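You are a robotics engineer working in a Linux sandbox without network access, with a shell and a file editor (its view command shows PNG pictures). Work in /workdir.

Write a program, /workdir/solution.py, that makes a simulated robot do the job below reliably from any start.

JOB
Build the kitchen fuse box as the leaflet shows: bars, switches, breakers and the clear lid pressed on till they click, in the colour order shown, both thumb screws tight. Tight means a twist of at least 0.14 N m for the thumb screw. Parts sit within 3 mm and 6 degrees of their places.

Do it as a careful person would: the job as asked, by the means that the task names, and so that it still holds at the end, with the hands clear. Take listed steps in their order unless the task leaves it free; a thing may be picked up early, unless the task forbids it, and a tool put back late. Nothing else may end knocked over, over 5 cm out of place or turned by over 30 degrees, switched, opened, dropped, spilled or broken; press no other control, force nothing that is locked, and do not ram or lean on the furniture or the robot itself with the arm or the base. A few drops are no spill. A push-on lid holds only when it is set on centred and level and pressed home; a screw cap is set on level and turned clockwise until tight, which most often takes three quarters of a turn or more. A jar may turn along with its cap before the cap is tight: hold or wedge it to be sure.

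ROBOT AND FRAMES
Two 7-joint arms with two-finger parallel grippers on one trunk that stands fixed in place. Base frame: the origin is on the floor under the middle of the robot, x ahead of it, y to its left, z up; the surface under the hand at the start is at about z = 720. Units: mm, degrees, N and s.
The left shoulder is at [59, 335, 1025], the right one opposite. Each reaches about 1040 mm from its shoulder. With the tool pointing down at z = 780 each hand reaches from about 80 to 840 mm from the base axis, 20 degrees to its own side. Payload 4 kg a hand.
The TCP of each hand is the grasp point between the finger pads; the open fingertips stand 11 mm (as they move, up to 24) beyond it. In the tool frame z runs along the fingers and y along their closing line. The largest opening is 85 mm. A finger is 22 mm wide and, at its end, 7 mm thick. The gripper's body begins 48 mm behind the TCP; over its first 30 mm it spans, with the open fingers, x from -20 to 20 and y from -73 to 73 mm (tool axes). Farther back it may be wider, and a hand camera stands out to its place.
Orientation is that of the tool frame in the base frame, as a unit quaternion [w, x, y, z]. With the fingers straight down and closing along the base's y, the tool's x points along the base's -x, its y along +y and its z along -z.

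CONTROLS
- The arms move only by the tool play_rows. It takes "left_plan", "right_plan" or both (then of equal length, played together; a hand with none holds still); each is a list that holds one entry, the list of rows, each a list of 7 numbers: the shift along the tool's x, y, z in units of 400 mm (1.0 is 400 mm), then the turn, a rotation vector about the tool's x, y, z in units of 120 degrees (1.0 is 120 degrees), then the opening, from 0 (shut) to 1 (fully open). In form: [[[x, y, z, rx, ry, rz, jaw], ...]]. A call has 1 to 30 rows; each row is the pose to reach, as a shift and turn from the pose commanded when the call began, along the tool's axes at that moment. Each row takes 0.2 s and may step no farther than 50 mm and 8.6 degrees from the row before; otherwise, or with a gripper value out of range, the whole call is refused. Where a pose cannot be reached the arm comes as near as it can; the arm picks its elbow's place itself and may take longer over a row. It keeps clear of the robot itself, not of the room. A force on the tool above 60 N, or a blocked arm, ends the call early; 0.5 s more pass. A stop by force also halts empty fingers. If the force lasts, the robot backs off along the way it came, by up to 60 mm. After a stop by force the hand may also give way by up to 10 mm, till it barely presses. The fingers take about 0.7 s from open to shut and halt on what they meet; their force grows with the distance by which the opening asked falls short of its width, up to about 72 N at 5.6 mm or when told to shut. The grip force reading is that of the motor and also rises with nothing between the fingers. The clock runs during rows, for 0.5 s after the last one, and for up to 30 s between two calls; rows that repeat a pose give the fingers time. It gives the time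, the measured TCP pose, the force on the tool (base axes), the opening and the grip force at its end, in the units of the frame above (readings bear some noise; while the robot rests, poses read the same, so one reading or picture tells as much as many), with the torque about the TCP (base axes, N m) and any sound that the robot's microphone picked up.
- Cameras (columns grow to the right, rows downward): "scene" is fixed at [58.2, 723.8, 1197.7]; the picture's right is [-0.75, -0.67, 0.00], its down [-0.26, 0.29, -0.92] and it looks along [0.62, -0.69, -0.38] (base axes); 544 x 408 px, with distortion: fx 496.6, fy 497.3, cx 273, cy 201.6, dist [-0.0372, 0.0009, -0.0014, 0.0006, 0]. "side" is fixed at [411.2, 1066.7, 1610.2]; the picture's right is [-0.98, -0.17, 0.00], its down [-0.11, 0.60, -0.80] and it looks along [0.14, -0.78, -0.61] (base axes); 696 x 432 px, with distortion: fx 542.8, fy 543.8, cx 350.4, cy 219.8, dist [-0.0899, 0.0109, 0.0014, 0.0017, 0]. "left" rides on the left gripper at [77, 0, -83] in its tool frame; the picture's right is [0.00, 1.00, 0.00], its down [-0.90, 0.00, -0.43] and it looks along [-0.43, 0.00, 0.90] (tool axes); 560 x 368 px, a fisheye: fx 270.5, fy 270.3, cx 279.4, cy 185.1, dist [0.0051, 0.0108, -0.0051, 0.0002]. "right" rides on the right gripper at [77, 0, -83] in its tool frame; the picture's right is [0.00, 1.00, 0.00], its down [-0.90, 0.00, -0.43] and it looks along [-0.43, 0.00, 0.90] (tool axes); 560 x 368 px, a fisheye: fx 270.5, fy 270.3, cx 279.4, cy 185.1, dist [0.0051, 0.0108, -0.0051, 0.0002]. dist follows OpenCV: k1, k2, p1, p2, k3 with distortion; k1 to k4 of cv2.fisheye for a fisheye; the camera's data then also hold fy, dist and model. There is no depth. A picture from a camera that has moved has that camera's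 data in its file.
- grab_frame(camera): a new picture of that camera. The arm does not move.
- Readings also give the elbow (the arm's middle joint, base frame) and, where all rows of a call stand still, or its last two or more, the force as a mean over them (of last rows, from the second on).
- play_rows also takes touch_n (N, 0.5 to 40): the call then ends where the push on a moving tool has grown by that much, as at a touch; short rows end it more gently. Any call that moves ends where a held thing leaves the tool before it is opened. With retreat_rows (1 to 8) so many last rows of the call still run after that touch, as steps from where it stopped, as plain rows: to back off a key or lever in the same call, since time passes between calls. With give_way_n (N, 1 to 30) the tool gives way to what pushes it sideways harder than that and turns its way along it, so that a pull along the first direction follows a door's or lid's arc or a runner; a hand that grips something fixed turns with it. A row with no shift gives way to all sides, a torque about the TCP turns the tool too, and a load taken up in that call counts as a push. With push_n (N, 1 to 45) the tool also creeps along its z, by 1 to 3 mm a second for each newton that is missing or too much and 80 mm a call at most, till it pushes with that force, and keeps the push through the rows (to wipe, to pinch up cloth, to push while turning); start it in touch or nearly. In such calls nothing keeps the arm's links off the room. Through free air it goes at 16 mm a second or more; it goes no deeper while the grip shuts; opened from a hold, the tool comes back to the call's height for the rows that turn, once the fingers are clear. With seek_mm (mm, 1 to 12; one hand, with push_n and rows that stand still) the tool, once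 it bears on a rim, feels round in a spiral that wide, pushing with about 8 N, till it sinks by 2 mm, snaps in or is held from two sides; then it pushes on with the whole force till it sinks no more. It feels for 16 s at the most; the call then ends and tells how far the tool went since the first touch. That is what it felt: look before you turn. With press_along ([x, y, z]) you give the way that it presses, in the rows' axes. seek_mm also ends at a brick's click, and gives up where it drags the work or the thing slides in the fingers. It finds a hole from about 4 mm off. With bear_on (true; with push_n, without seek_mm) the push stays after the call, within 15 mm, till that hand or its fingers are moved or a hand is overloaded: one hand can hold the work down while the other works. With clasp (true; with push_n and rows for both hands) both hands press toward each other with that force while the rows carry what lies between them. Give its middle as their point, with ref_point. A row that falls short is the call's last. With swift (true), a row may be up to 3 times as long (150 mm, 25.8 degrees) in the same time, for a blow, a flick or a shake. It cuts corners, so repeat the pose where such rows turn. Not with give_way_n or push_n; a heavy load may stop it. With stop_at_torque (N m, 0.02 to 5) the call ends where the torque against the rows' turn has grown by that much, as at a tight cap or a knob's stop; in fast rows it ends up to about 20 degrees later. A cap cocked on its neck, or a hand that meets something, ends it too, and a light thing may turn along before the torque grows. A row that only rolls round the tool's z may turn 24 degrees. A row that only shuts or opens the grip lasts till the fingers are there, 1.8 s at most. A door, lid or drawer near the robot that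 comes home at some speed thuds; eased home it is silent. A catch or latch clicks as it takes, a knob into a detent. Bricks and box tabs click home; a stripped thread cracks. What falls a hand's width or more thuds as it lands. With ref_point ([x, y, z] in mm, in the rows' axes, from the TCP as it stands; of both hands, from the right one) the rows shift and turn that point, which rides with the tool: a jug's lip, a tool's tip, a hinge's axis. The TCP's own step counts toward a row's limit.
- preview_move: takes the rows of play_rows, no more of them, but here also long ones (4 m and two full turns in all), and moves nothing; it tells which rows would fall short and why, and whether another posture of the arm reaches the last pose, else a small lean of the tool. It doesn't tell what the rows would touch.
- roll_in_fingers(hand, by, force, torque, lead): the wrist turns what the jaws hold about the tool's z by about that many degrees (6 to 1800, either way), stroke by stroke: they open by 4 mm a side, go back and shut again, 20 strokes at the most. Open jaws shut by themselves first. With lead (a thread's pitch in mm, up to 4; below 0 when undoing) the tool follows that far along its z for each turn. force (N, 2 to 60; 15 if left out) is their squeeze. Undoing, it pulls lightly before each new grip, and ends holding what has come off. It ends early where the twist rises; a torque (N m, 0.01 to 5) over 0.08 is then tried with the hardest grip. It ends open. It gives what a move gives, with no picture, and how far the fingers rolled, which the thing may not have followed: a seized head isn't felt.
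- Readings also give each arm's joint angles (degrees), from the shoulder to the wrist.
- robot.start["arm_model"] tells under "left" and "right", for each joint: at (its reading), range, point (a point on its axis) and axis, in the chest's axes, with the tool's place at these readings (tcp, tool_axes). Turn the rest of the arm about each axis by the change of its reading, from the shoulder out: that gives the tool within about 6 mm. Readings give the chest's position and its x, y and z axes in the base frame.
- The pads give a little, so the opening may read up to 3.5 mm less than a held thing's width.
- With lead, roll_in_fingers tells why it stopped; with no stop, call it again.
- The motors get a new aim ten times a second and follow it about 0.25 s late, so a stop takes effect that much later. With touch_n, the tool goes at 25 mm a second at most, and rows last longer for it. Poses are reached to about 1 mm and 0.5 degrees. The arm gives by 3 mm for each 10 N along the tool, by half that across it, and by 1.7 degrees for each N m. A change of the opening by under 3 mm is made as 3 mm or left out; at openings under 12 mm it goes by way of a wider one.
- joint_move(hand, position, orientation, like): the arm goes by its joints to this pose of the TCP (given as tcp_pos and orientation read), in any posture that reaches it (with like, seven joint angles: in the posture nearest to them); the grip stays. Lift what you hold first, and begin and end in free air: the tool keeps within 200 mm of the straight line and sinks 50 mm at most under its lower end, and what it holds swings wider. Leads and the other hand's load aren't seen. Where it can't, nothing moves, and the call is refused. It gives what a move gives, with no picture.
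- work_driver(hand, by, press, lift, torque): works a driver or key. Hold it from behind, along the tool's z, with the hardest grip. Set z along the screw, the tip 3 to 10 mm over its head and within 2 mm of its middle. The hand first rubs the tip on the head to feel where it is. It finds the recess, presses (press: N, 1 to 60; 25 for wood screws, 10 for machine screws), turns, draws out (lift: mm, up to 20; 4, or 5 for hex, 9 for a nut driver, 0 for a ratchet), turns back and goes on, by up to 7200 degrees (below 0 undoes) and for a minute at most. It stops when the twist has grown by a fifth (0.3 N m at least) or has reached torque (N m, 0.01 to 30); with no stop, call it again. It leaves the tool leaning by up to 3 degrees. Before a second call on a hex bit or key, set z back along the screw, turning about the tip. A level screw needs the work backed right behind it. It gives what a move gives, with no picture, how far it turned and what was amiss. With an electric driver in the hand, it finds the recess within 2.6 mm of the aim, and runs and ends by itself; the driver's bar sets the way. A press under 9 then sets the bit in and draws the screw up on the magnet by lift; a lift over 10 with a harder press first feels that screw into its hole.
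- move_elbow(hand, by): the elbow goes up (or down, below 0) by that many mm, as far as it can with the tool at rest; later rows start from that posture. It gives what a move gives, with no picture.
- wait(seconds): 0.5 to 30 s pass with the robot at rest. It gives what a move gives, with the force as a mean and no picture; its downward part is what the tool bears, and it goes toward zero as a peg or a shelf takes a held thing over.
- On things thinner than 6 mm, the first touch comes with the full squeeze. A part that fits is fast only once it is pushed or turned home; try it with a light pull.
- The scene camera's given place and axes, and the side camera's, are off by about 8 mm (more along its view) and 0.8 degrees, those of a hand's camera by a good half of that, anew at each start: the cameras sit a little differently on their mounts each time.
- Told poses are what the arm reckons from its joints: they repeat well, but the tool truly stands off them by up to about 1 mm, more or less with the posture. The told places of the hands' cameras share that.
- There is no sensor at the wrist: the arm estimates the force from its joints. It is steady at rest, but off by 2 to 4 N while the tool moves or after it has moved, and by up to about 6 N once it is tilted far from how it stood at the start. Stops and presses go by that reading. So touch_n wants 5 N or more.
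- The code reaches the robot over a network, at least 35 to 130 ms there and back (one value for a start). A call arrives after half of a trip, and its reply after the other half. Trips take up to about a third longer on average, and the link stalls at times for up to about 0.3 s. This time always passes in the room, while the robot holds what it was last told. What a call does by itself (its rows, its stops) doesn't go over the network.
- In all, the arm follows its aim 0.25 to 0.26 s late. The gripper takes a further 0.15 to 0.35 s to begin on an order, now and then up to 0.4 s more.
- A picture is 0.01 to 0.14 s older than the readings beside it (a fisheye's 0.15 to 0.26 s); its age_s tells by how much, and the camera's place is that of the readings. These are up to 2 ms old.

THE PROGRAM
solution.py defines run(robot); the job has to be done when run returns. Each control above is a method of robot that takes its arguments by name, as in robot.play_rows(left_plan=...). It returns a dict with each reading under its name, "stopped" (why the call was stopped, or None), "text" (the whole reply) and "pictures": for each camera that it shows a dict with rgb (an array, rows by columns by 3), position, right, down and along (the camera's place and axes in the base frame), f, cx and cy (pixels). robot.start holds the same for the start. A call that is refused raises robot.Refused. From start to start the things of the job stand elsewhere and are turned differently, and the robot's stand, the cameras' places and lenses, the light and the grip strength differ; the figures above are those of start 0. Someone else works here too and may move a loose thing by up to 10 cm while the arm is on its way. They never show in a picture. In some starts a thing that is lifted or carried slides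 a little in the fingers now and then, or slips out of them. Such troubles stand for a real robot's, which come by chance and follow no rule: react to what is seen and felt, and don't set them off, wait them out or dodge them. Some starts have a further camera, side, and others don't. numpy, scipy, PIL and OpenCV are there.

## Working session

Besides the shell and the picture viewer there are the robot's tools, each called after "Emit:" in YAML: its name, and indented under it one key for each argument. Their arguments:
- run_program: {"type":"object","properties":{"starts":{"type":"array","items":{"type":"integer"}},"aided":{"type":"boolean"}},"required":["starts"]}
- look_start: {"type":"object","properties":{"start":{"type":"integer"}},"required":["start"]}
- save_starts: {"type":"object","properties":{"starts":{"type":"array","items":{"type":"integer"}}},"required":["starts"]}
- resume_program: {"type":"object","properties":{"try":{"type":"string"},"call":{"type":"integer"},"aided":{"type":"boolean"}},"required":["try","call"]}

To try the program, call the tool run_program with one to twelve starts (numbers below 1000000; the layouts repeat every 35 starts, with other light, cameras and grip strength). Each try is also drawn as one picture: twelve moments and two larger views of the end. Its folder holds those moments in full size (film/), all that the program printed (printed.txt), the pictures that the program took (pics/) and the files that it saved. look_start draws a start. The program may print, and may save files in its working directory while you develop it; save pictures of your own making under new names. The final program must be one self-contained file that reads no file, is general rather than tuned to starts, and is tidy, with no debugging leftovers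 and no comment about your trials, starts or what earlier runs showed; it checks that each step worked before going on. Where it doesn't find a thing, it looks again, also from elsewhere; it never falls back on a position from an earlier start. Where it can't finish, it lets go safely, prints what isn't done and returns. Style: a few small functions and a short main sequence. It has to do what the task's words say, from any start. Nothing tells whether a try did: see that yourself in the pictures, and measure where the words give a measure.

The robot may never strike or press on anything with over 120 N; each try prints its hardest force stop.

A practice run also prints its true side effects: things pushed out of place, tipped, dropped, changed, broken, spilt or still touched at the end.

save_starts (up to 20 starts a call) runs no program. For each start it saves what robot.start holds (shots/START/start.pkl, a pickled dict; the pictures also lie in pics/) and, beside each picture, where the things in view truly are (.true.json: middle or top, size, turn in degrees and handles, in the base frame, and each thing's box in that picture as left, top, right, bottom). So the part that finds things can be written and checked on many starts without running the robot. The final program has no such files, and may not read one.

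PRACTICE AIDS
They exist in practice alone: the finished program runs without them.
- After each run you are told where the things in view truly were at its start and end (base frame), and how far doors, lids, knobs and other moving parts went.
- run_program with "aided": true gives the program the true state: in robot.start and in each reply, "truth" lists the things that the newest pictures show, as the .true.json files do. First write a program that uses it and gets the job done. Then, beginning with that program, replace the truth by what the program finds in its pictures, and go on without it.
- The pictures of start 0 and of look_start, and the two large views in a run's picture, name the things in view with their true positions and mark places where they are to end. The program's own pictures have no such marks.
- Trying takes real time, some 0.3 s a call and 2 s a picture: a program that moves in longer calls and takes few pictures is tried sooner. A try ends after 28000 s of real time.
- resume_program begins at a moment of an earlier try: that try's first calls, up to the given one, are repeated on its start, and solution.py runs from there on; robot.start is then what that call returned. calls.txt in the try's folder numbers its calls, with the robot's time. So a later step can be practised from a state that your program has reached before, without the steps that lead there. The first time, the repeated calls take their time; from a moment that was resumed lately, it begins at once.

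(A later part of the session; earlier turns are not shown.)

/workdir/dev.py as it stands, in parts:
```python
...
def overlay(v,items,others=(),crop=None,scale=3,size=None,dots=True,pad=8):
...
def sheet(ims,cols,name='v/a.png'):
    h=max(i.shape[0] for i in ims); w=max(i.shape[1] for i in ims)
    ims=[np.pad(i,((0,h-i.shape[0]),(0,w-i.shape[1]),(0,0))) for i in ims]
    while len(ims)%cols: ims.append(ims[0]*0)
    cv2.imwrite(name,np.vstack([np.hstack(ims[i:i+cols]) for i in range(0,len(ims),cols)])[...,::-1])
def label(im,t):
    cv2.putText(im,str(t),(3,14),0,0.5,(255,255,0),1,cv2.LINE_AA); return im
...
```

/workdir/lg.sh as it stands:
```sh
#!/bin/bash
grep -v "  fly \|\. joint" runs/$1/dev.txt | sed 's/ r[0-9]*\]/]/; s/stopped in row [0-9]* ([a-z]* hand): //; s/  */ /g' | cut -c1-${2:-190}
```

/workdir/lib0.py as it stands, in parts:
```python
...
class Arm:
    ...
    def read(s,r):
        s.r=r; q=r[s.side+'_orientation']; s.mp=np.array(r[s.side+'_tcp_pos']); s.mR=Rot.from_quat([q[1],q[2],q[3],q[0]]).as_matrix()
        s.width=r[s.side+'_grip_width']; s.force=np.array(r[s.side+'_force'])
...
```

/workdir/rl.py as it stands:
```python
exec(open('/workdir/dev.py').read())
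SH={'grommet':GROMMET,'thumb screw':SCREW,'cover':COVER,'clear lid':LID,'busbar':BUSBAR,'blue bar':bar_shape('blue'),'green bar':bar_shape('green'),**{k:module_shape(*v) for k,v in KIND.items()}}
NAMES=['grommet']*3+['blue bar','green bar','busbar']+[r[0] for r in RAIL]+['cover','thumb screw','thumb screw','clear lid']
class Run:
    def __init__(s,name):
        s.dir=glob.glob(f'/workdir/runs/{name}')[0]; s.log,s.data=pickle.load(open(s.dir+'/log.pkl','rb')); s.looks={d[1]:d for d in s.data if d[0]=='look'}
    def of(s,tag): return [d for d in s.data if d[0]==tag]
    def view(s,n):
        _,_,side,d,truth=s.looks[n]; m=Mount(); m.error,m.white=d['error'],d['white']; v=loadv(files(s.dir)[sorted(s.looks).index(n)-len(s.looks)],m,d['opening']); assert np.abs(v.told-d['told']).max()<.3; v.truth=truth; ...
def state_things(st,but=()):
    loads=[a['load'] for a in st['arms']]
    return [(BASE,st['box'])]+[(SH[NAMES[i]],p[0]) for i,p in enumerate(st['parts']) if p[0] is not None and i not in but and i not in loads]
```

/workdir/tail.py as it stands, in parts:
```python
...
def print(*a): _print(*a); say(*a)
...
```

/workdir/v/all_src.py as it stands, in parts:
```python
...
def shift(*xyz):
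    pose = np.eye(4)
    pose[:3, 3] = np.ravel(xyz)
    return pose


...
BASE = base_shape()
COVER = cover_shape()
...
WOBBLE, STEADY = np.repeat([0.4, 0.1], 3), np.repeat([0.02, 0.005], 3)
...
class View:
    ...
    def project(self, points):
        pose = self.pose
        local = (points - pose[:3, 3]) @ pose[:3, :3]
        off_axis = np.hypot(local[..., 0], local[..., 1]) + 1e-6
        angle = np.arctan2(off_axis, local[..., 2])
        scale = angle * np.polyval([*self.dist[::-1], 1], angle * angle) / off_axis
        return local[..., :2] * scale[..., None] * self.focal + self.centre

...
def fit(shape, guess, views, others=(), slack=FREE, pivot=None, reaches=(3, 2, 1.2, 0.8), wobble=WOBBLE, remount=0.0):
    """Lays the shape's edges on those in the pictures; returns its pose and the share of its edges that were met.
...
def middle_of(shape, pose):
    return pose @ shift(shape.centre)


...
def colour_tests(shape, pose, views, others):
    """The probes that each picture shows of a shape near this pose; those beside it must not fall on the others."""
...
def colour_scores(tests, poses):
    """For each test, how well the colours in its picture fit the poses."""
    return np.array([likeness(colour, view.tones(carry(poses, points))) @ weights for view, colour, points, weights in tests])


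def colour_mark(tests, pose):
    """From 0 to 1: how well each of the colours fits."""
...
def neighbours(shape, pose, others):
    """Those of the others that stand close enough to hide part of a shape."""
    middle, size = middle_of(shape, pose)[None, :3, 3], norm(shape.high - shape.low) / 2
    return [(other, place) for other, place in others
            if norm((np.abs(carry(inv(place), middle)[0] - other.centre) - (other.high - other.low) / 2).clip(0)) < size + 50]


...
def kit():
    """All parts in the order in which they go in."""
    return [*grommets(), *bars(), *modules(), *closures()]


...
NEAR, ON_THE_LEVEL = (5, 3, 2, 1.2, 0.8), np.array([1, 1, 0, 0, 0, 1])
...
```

View /workdir/runs/018_start1/film.png

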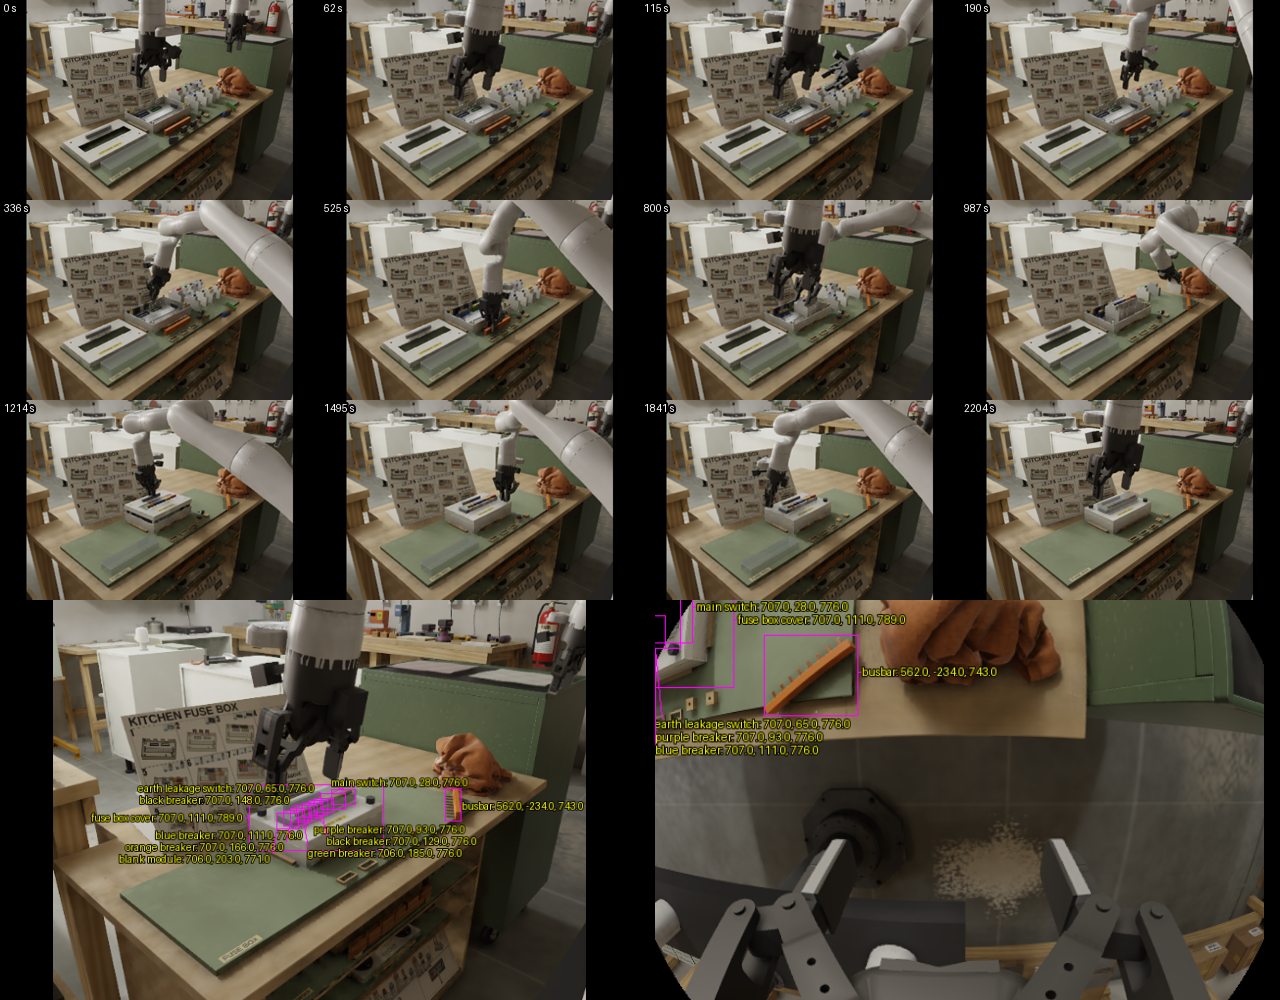

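```bash
cd /workdir && ./lg.sh 018_start2 | sed -n '23,400p' | grep -v "play_ {'touch\|\] box\|play_ {} \|^ [a-z]" | cut -c1-170 | sed -n '16,80p'
```

```text
[164 t300] check [2.2 1.2]
[164 t300] FITTED grommet
[164 t300] search grommet [505.6 117.2 725. ] up[ 1. -0. 0.] yaw-79
[180 t331] found [506.4 117. 725. ] up[ 1. 0. -0.] yaw101 0.60 TRUE cable grommet [-1.4 1. -0. ] yaw-79.0 tilt90
[180 t331] HOP grommet [506.4 117. 725. ] up[ 1. 0. -0.] yaw101 left w32 lean 30>60 cost 7.9 to [ 584. -392. 746.4] up [0. 0. 1.]
[187 t350] sight grommet [-0.5 0.3 -0.2 0. -0. -0.2] [0.74, 0.74] TRUE cable grommet [-1. 0.7 0.2] yaw-79.0 tilt90
[197 t367] load [-0.3 0.1 0.3 0. 1. -0.1] 0.59 w31.9 g[-0.9 0. 0.5] TRUE cable grommet [-0.1 -0.5 1.7] yaw60.0 tilt0
[207 t387] sight grommet [-0.2 2.4 -0.1 0.1 0. 0.7] [0.7, 0.68] TRUE cable grommet [-0.9 -1.5 -0.3] yaw60.0 tilt0
[207 t387] way up [ 583.9 -389.5 746.3] up[ 0. -0. 1.] yaw-119 TRUE cable grommet [-0.9 -1.5 -0.3] yaw60.0 tilt0
[207 t387] HOP grommet [ 583.9 -389.5 746.3] up[ 0. -0. 1.] yaw-119 right w32 lean 15>15 cost 4.8 to [790.9 -94.2 769. ] up [0. 0. 1.]
[211 t394] sight grommet [-0.7 -0.2 -0.3 0.1 0.1 -1.2] [0.74, 0.75] TRUE cable grommet [-0.2 -1.3 -0. ] yaw60.0 tilt0
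[219 t406] load [-0.3 0.2 0.2 -0. -0.5 0. ] 0.46 w31.9 g[-0.3 0. 1. ] TRUE cable grommet [ 0.2 -0.9 0.4] yaw91.0 tilt1
[223 t409] load [-0.2 0. 0.1 -0. -0.1 0. ] 0.52 w31.9 g[-0.3 -0. 1. ] TRUE cable grommet [ 1.1 -0.9 0.1] yaw91.0 tilt1
[229 t418] in at [-1.5 -0. 11.1 -0. -0.1 0.2] release 12.0
[235 t424] sight grommet [-0.9 -0.1 -1.4 0.4 0.7 -0.3] [0.79, 0.39, 0.78] TRUE cable grommet [ 0.5 -1.1 -0.1] yaw90.0 tilt0
[235 t424] check [1.7 0.8]
[235 t424] FITTED grommet
[235 t424] search blue bar [ 576.2 -250.4 739. ] up[ 1. -0. 0.] yaw11
[247 t445] found [ 576.4 -249.8 739. ] up[1. 0. 0.] yaw11 0.66 TRUE blue neutral bar [-1.4 -1.2 -0. ] yaw-169.0 tilt90
[247 t445] HOP blue bar [ 576.4 -249.8 739. ] up[1. 0. 0.] yaw11 right w27 lean 0>0 cost 22.5 to [ 568. -248. 739.] up [-1. -0. 0.]
[251 t455] sight blue bar [-0.2 -0.7 -0.2 0.1 -0. 0. ] [0.73, 0.73] TRUE blue neutral bar [-1.2 -0.5 0.2] yaw-169.0 tilt90
[259 t466] load [-0.5 0.5 -0.1 0. 0.4 0.2] 0.58 w28.1 g[ 0. -0. 1.] TRUE blue neutral bar [-1.6 -0.5 -0.1] yaw-90.0 tilt90
[263 t474] HOP blue bar [ 566.9 -248.7 739. ] up[-1. 0. -0.] yaw-90 left w56 lean 30>60 cost 16.0 to [ 568. -248. 745.5] up [0. 0. 1.]
[272 t497] sight blue bar [-0.4 -1.6 0.4 0. -0. -0.3] [0.62, 0.62] TRUE blue neutral bar [-0.5 0.3 -0.4] yaw-90.0 tilt90
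[283 t521] load [ 0.3 0.2 0.4 0.2 -0.7 -0.3] 0.51 w56.0 g[-0.9 -0. 0.5] TRUE blue neutral bar [1.2 0.6 1.3] yaw90.0 tilt0
[287 t527] HOP blue bar [ 568.2 -247.5 745.5] up[-0. -0. 1.] yaw-90 left w56 lean 30>30 cost 6.8 to [763.2 2.8 748.5] up [0. 0. 1.]
[291 t532] sight blue bar [ 0.7 0.4 -0.3 0. 0. -0.2] [0.52, 0.53] TRUE blue neutral bar [0.1 0.1 0.8] yaw90.0 tilt0
[301 t549] load [0.1 0.1 0. 0. 0.7 0. ] 0.42 w56.0 g[-0.5 0. 0.9] TRUE blue neutral bar [0.3 0.6 0.7] yaw91.0 tilt0
[305 t553] load [0. 0. 0. 0. 0.3 0. ] 0.48 w56.0 g[-0.5 0. 0.9] TRUE blue neutral bar [0.4 0.5 0.6] yaw91.0 tilt0
[307 t558] in at [-0.3 -0.3 2.6 -0.1 0. -0.1] release 0.0
[308 t560] . play_ {'push_n': 25} [758. 2. 769.4] F [-8.1 3.1 24.8] M [0.3, -0.2, 0.15] heard: snap
[308 t560] pressed [-1. -0.1 -1.7 -0.3 -1.1 -0.3] True
[314 t568] Trouble: the blue bar is not where it was
[314 t568] search blue bar [762.8 1.1 748.1] up[-0. 0. 1.] yaw-90
[389 t690] stock False [('leaflet', array([942.3, 27.3, 849.2])), ('clutter', array([707.3, -39.4, 732. ])), ('cloth', array([ 633. , -597. , 782.5]))] 
[389 t690] found None 0.66 
[389 t690] search blue bar None
[441 t792] stock False [('leaflet', array([942.3, 27.3, 849.2])), ('clutter', array([707.3, -39.4, 732. ])), ('cloth', array([ 633. , -597. , 782.5]))] 
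[441 t792] found None 0.66 
[441 t792] search blue bar None
[495 t900] stock False [('leaflet', array([942.3, 27.3, 849.2])), ('clutter', array([707.3, -39.4, 732. ])), ('cloth', array([ 633. , -597. , 782.5]))] 
[495 t900] found None 0.66 
[495 t900] search blue bar None
[549 t1011] stock False [('leaflet', array([942.3, 27.3, 849.2])), ('clutter', array([707.3, -39.4, 732. ])), ('cloth', array([ 633. , -597. , 782.5]))] 
[549 t1011] found None 0.66 
[549 t1011] search blue bar None
[601 t1113] stock False [('leaflet', array([942.3, 27.3, 849.2])), ('clutter', array([707.3, -39.4, 732. ])), ('cloth', array([ 633. , -597. , 782.5]))] 
[601 t1113] found None 0.66 
[601 t1113] search blue bar None
[657 t1223] stock False [('leaflet', array([942.3, 27.3, 849.2])), ('clutter', array([707.3, -39.4, 732. ])), ('cloth', array([ 633. , -597. , 782.5]))] 
[657 t1223] found None 0.66 
[657 t1223] search blue bar None
[715 t1340] stock False [('leaflet', array([942.3, 27.3, 849.2])), ('clutter', array([707.3, -39.4, 732. ])), ('cloth', array([ 633. , -597. , 782.5]))] 
[715 t1340] found None 0.66 
[715 t1340] search blue bar None
[771 t1452] stock False [('leaflet', array([942.3, 27.3, 849.2])), ('clutter', array([707.3, -39.4, 732. ])), ('cloth', array([ 633. , -597. , 782.5]))] 
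[771 t1452] found None 0.66 
[771 t1452] search blue bar None
[828 t1564] stock False [('leaflet', array([942.3, 27.3, 849.2])), ('clutter', array([707.3, -39.4, 732. ])), ('cloth', array([ 633. , -597. , 782.5]))] 
[828 t1564] found None 0.66 
[828 t1564] search blue bar None
[886 t1683] stock False [('leaflet', array([942.3, 27.3, 849.2])), ('clutter', array([707.3, -39.4, 732. ])), ('cloth', array([ 633. , -597. , 782.5]))] 
[886 t1683] found None 0.66 
[886 t1683] search blue bar None
[941 t1787] stock False [('leaflet', array([942.3, 27.3, 849.2])), ('clutter', array([707.3, -39.4, 732. ])), ('cloth', array([ 633. , -597. , 782.5]))] 
```

```bash
cd /workdir && export OMP_NUM_THREADS=1 && cat > t34.py <<'E'
exec(open('/workdir/rl.py').read())
K=kit(); ims=[]
for name,n,i in (('018_start2',314,3),('018_start1',222,3),('018_start1',297,4),('018_start1',201,3)):
    r=Run(name); d=[d for d in r.of('sight') if d[1]==n][0]; v=r.view(n); st=d[3]; s=K[i].shape; g=d[4][0]
    others=neighbours(s,g,state_things(st,[i]))
    pose,sup=fit(s,g,[v],others,d[5],shift(middle_of(s,g)[:3,3]),NEAR,STEADY); tests=colour_tests(s,pose,[v],others)
    print(n,sup,colour_mark(tests,pose),[(t[1],(t[3]>0).sum(),round(t[3].clip(0).sum(),2),round(t[3].clip(None,0).sum(),2)) for t in tests],colour_scores(tests,pose))
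    c=v.project(middle_of(s,g)[:3,3]); R=80; crop=(*(c-R).astype(int),*(c+R).astype(int))
    ims.append(np.vstack([label(overlay(v,[(s,pose)],others,crop=crop,size=(400,400),dots=k>0),f'{n}') for k in range(2)]))
sheet(ims,4)
E
python3 t34.py
```

```text
314 0.4260932434824494 0.12713822228105182 [(np.str_('blue'), np.int64(14), np.float64(0.21), np.float64(0.0)), (np.str_('metal'), np.int64(39), np.float64(0.29), np.float64(0.0))] [-0.02  0.11]
222 0.5891954867466342 0.25134827404864796 [(np.str_('blue'), np.int64(27), np.float64(0.21), np.float64(0.0)), (np.str_('metal'), np.int64(33), np.float64(0.29), np.float64(0.0))] [0.16 0.04]
297 0.6001140462441538 0.20845414757127068 [(np.str_('green'), np.int64(35), np.float64(0.21), np.float64(0.0)), (np.str_('metal'), np.int64(33), np.float64(0.26), np.float64(0.0))] [0.12 0.03]
201 0.4854161998188686 0.4172348084332858 [(np.str_('blue'), np.int64(28), np.float64(0.21), np.float64(-0.21)), (np.str_('metal'), np.int64(33), np.float64(0.29), np.float64(-0.29))] [0.43 0.14]
```

View /workdir/v/a.png

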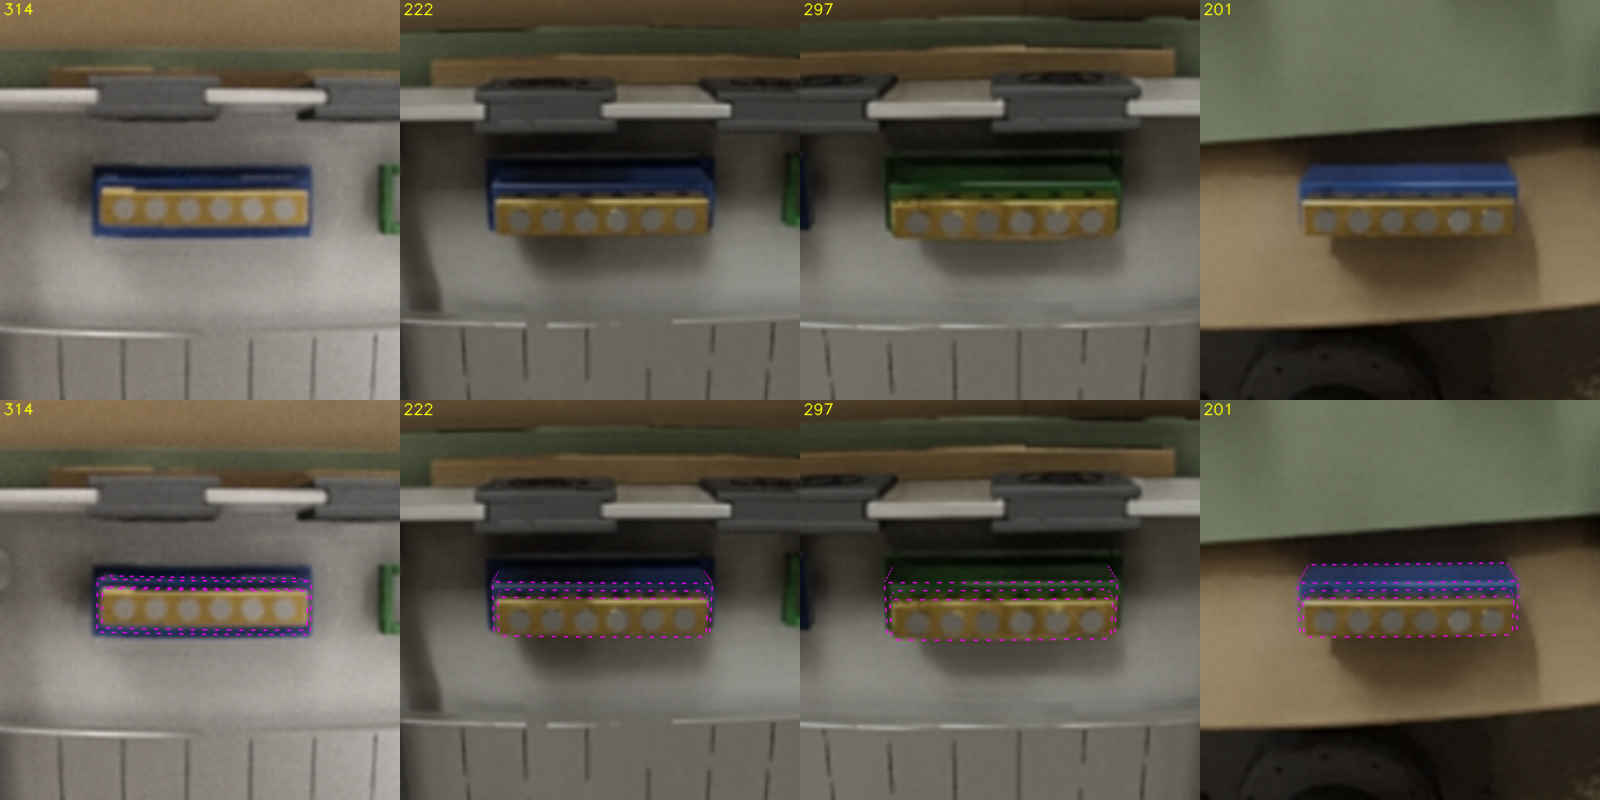

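```bash
cd /workdir && export OMP_NUM_THREADS=1 && cat > t35.py <<'E'
exec(open('/workdir/rl.py').read())
K=kit(); ims=[]; r=Run('018_start1')
print([n for n in sorted(r.looks) if n>700])
for n in map(int,sys.argv[1:]):
    v=r.view(n); st=[d for d in r.of('box') if d[1]==n]
    items=[]
    if st:
        st=st[0][2]; items=[(COVER,st['parts'][15][0])] if n>720 else []
    for d in r.of('load'):
        if d[1]==n: items.append((SH[d[2]],v.tool@d[4]))
    ims.append(label(overlay(v,items or [(BASE,shift(0,0,0))],crop=(0,0,560,368),scale=1.25,dots=bool(items)),n))
sheet(ims,3)
E
python3 t35.py 713 727 780 797 976 987 1168 1176 1180; ./lg.sh 018_start1 200 | awk -F'[][ ]' '$2+0>=700 && $2+0<=728 || $2+0>=1166 && $2+0<1195'
```

```text
[701, 709, 713, 727, 733, 739, 743, 749, 760, 768, 776, 780, 793, 797, 924, 927, 939, 942, 959, 962, 972, 976, 984, 988, 1115, 1118, 1165, 1168, 1176, 1180, 1207]
[701 t1193] sight cover [ 1.2 1.4 1.6 -0.1 0.2 0. ] [0.47, 0.47] TRUE fuse box cover [-1.1 0. -1.1] yaw-90.0 tilt0
[709 t1205] load [-0.8 -0.2 1.6 0. 0. -0.1] 0.54 w11.9 g[-0.3 -0. 1. ] TRUE fuse box cover [-0.8 -0. -0.3] yaw-90.0 tilt1
[709 t1205] box [0.06, -1.65, 0.38, -0.0, 0.0, -0.01] [0.63, 0.49]
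[713 t1210] load [-0. -0. -0.1 0. -0. 0. ] 0.51 w11.9 g[-0.3 -0. 1. ] TRUE fuse box cover [-0.5 -0.3 0.1] yaw-90.0 tilt0
[713 t1210] box [-0.01, 0.32, -0.0, -0.0, 0.0, 1.69] [0.73, 0.8]
[715 t1214] . play_ {'touch_n': 6} [751.9 111.9 838.6] F [-1.9 0.9 0.7] M [-0.04, -0.31, 0.14] touch
[717 t1217] . play_ {'touch_n': 6} [752.2 110.6 839. ] F [-1.8 -0.8 1.8] M [0.08, -0.21, 0.08] touch
[719 t1219] . play_ {'touch_n': 6} [751.6 112.8 839.2] F [-1.7 -1.5 2. ] M [0.08, -0.33, -0.08] touch
[721 t1222] in at [ 0.2 -1.9 0.6 -0.3 -0.3 -0.9] release 0.0
[727 t1228] Trouble: the box is not to be seen
[727 t1228] FITTED cover
[727 t1228] search thumb screw [588.7 -44.1 741.9] up[ 1. 0. -0.] yaw117
[1168 t2145] sight clear lid [ 4.7 2.8 -0.8 -0.2 -0. -1. ] [0.37, 0.55] TRUE blank module [ 140. -191.4 22.5] yaw90.0 tilt0
[1176 t2160] load [-1.1 0. 0.8 0. 0.1 0.3] 0.30 w53.6 g[-0. 0. 1.] TRUE fuse box cover [ -0.3 -0.9 -51.7] yaw-90.0 tilt0
[1176 t2160] box [0.43, -1.35, 0.03, -0.25, -0.35, -0.78] [0.45, 0.44]
[1180 t2163] load [-1. -0.1 0.1 0. 0.1 0. ] 0.32 w53.6 g[0. 0. 1.] TRUE fuse box cover [ -0.8 1. -51.1] yaw-90.0 tilt0
[1180 t2163] box [0.34, -1.22, 0.07, -0.25, -0.39, -0.79] [0.47, 0.46]
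[1182 t2167] . play_ {'touch_n': 6} [707. 112.7 843.2] F [-0.5 -0.2 0.6] M [-0.42, -0.23, 0.02] touch
[1184 t2169] . play_ {'touch_n': 6} [706.3 114. 843.4] F [ 0.4 -2.1 1.1] M [-0.12, -0.47, 0.0] touch
[1186 t2172] . play_ {'touch_n': 6} [707.3 114. 843.3] F [-1.7 0. 2. ] M [-0.34, -0.37, 0.03] touch
[1188 t2174] . play_ {'touch_n': 6} [706.3 113.9 843.2] F [-0.7 -1.9 0.7] M [-0.38, -0.22, 0.03] touch
[1190 t2176] . play_ {'touch_n': 6} [706.5 114. 843. ] F [-1.9 0. 1.3] M [-0.35, -0.36, -0.1] touch
[1192 t2179] . play_ {'touch_n': 6} [707.5 114.4 841.6] F [-2.1 0.9 2.3] M [-0.44, -0.2, -0.05] touch
[1194 t2181] . play_ {'touch_n': 6} [706.2 114.2 841.8] F [0. 0. 0.1] M [-0.29, -0.18, -0.08] touchTraceback (most recent call last):
  File "/workdir/t35.py", line 5, in <module>
    v=r.view(n); st=[d for d in r.of('box') if d[1]==n]
  File "<string>", line 9, in view
KeyError: 987
```

View /workdir/v/a.png

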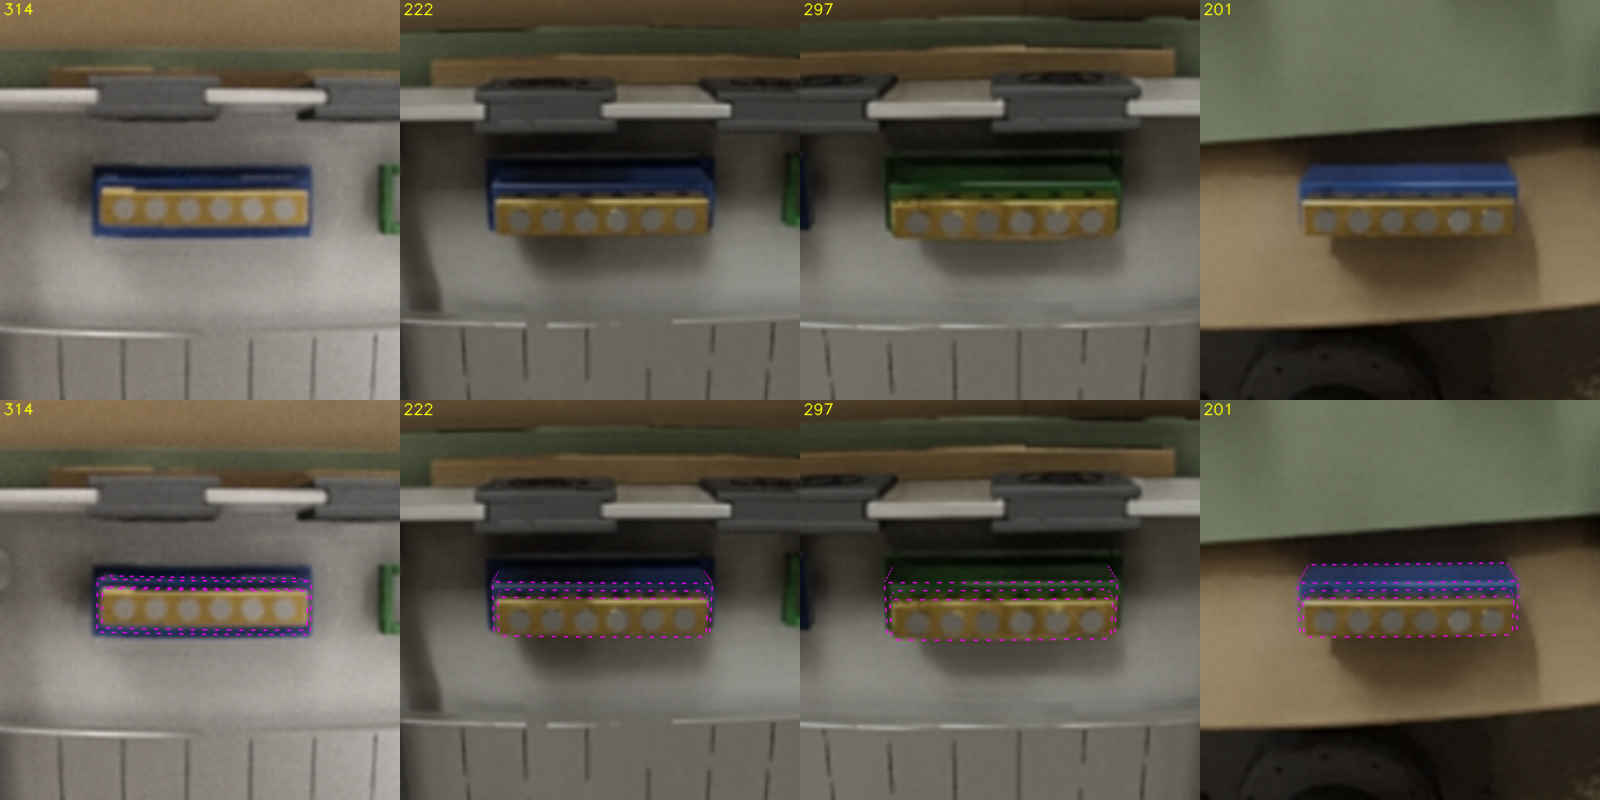

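```bash
cd /workdir && export OMP_NUM_THREADS=1 && python3 t35.py 713 727 780 797 976 988 1168 1176 1207
```

```text
[701, 709, 713, 727, 733, 739, 743, 749, 760, 768, 776, 780, 793, 797, 924, 927, 939, 942, 959, 962, 972, 976, 984, 988, 1115, 1118, 1165, 1168, 1176, 1180, 1207]
```

View /workdir/v/a.png

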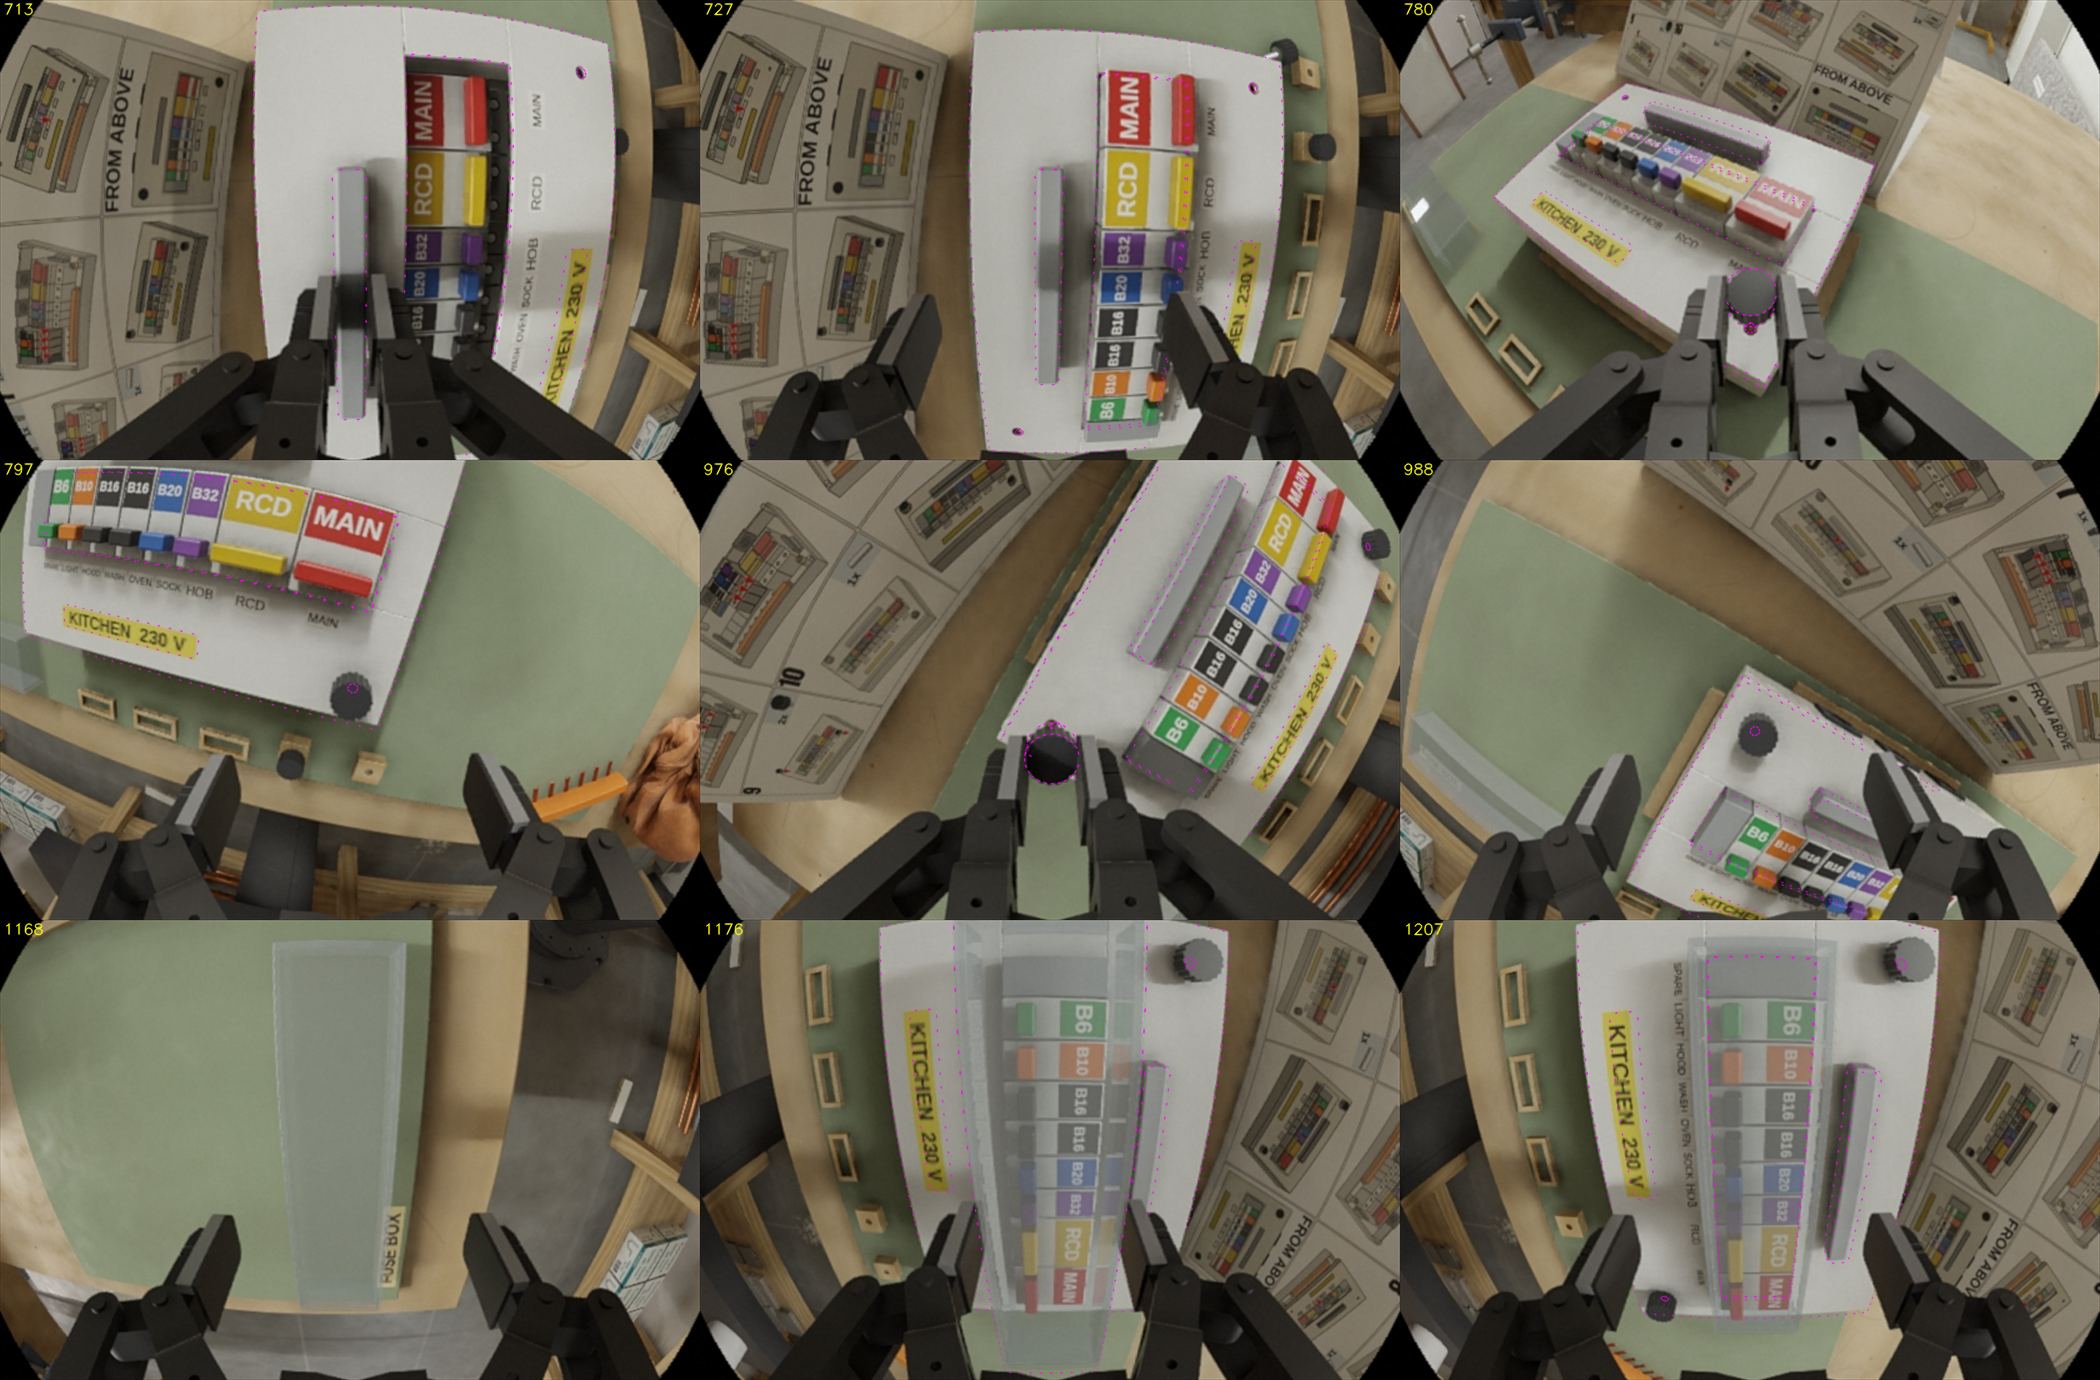

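```bash
cd /workdir && ls && wc -l src/*.py
```

```text
005_start0_ba.pkl
011_start0_ba.pkl
ba.py
crop.py
dev.py
dimfit.py
e1.py
e2.py
e3.py
e4.py
ed.py
exp_common.py
geo.py
lg.sh
lib0.py
meas.py
mk.sh
mock.py
mont.py
o2.py
o3.py
o4.py
o5.py
ortho.py
pics
rl.py
runs
shots
solution.py
src
start0
summ.py
t1.py
t10.py
t11.py
t12.py
t13.py
t14.py
t15.py
t16.py
t17.py
t18.py
t19.py
t2.py
t20.py
t21.py
t22.py
t23.py
t24.py
t25.py
t26.py
t27.py
t28.py
t29.py
t3.py
t30.py
t31.py
t32.py
t33.py
t34.py
t35.py
t4.py
t5.py
t6.py
t7.py
t8.py
t9.py
tail.py
v
  178 src/a_geom.py
   96 src/b_parts.py
  172 src/c_view.py
   59 src/d_kin.py
   89 src/e_arm.py
  310 src/f_bench.py
  188 src/h_plan.py
   75 src/i_kit.py
  201 src/j_world.py
  192 src/k_skills.py
   71 src/l_main.py
 1631 total
```

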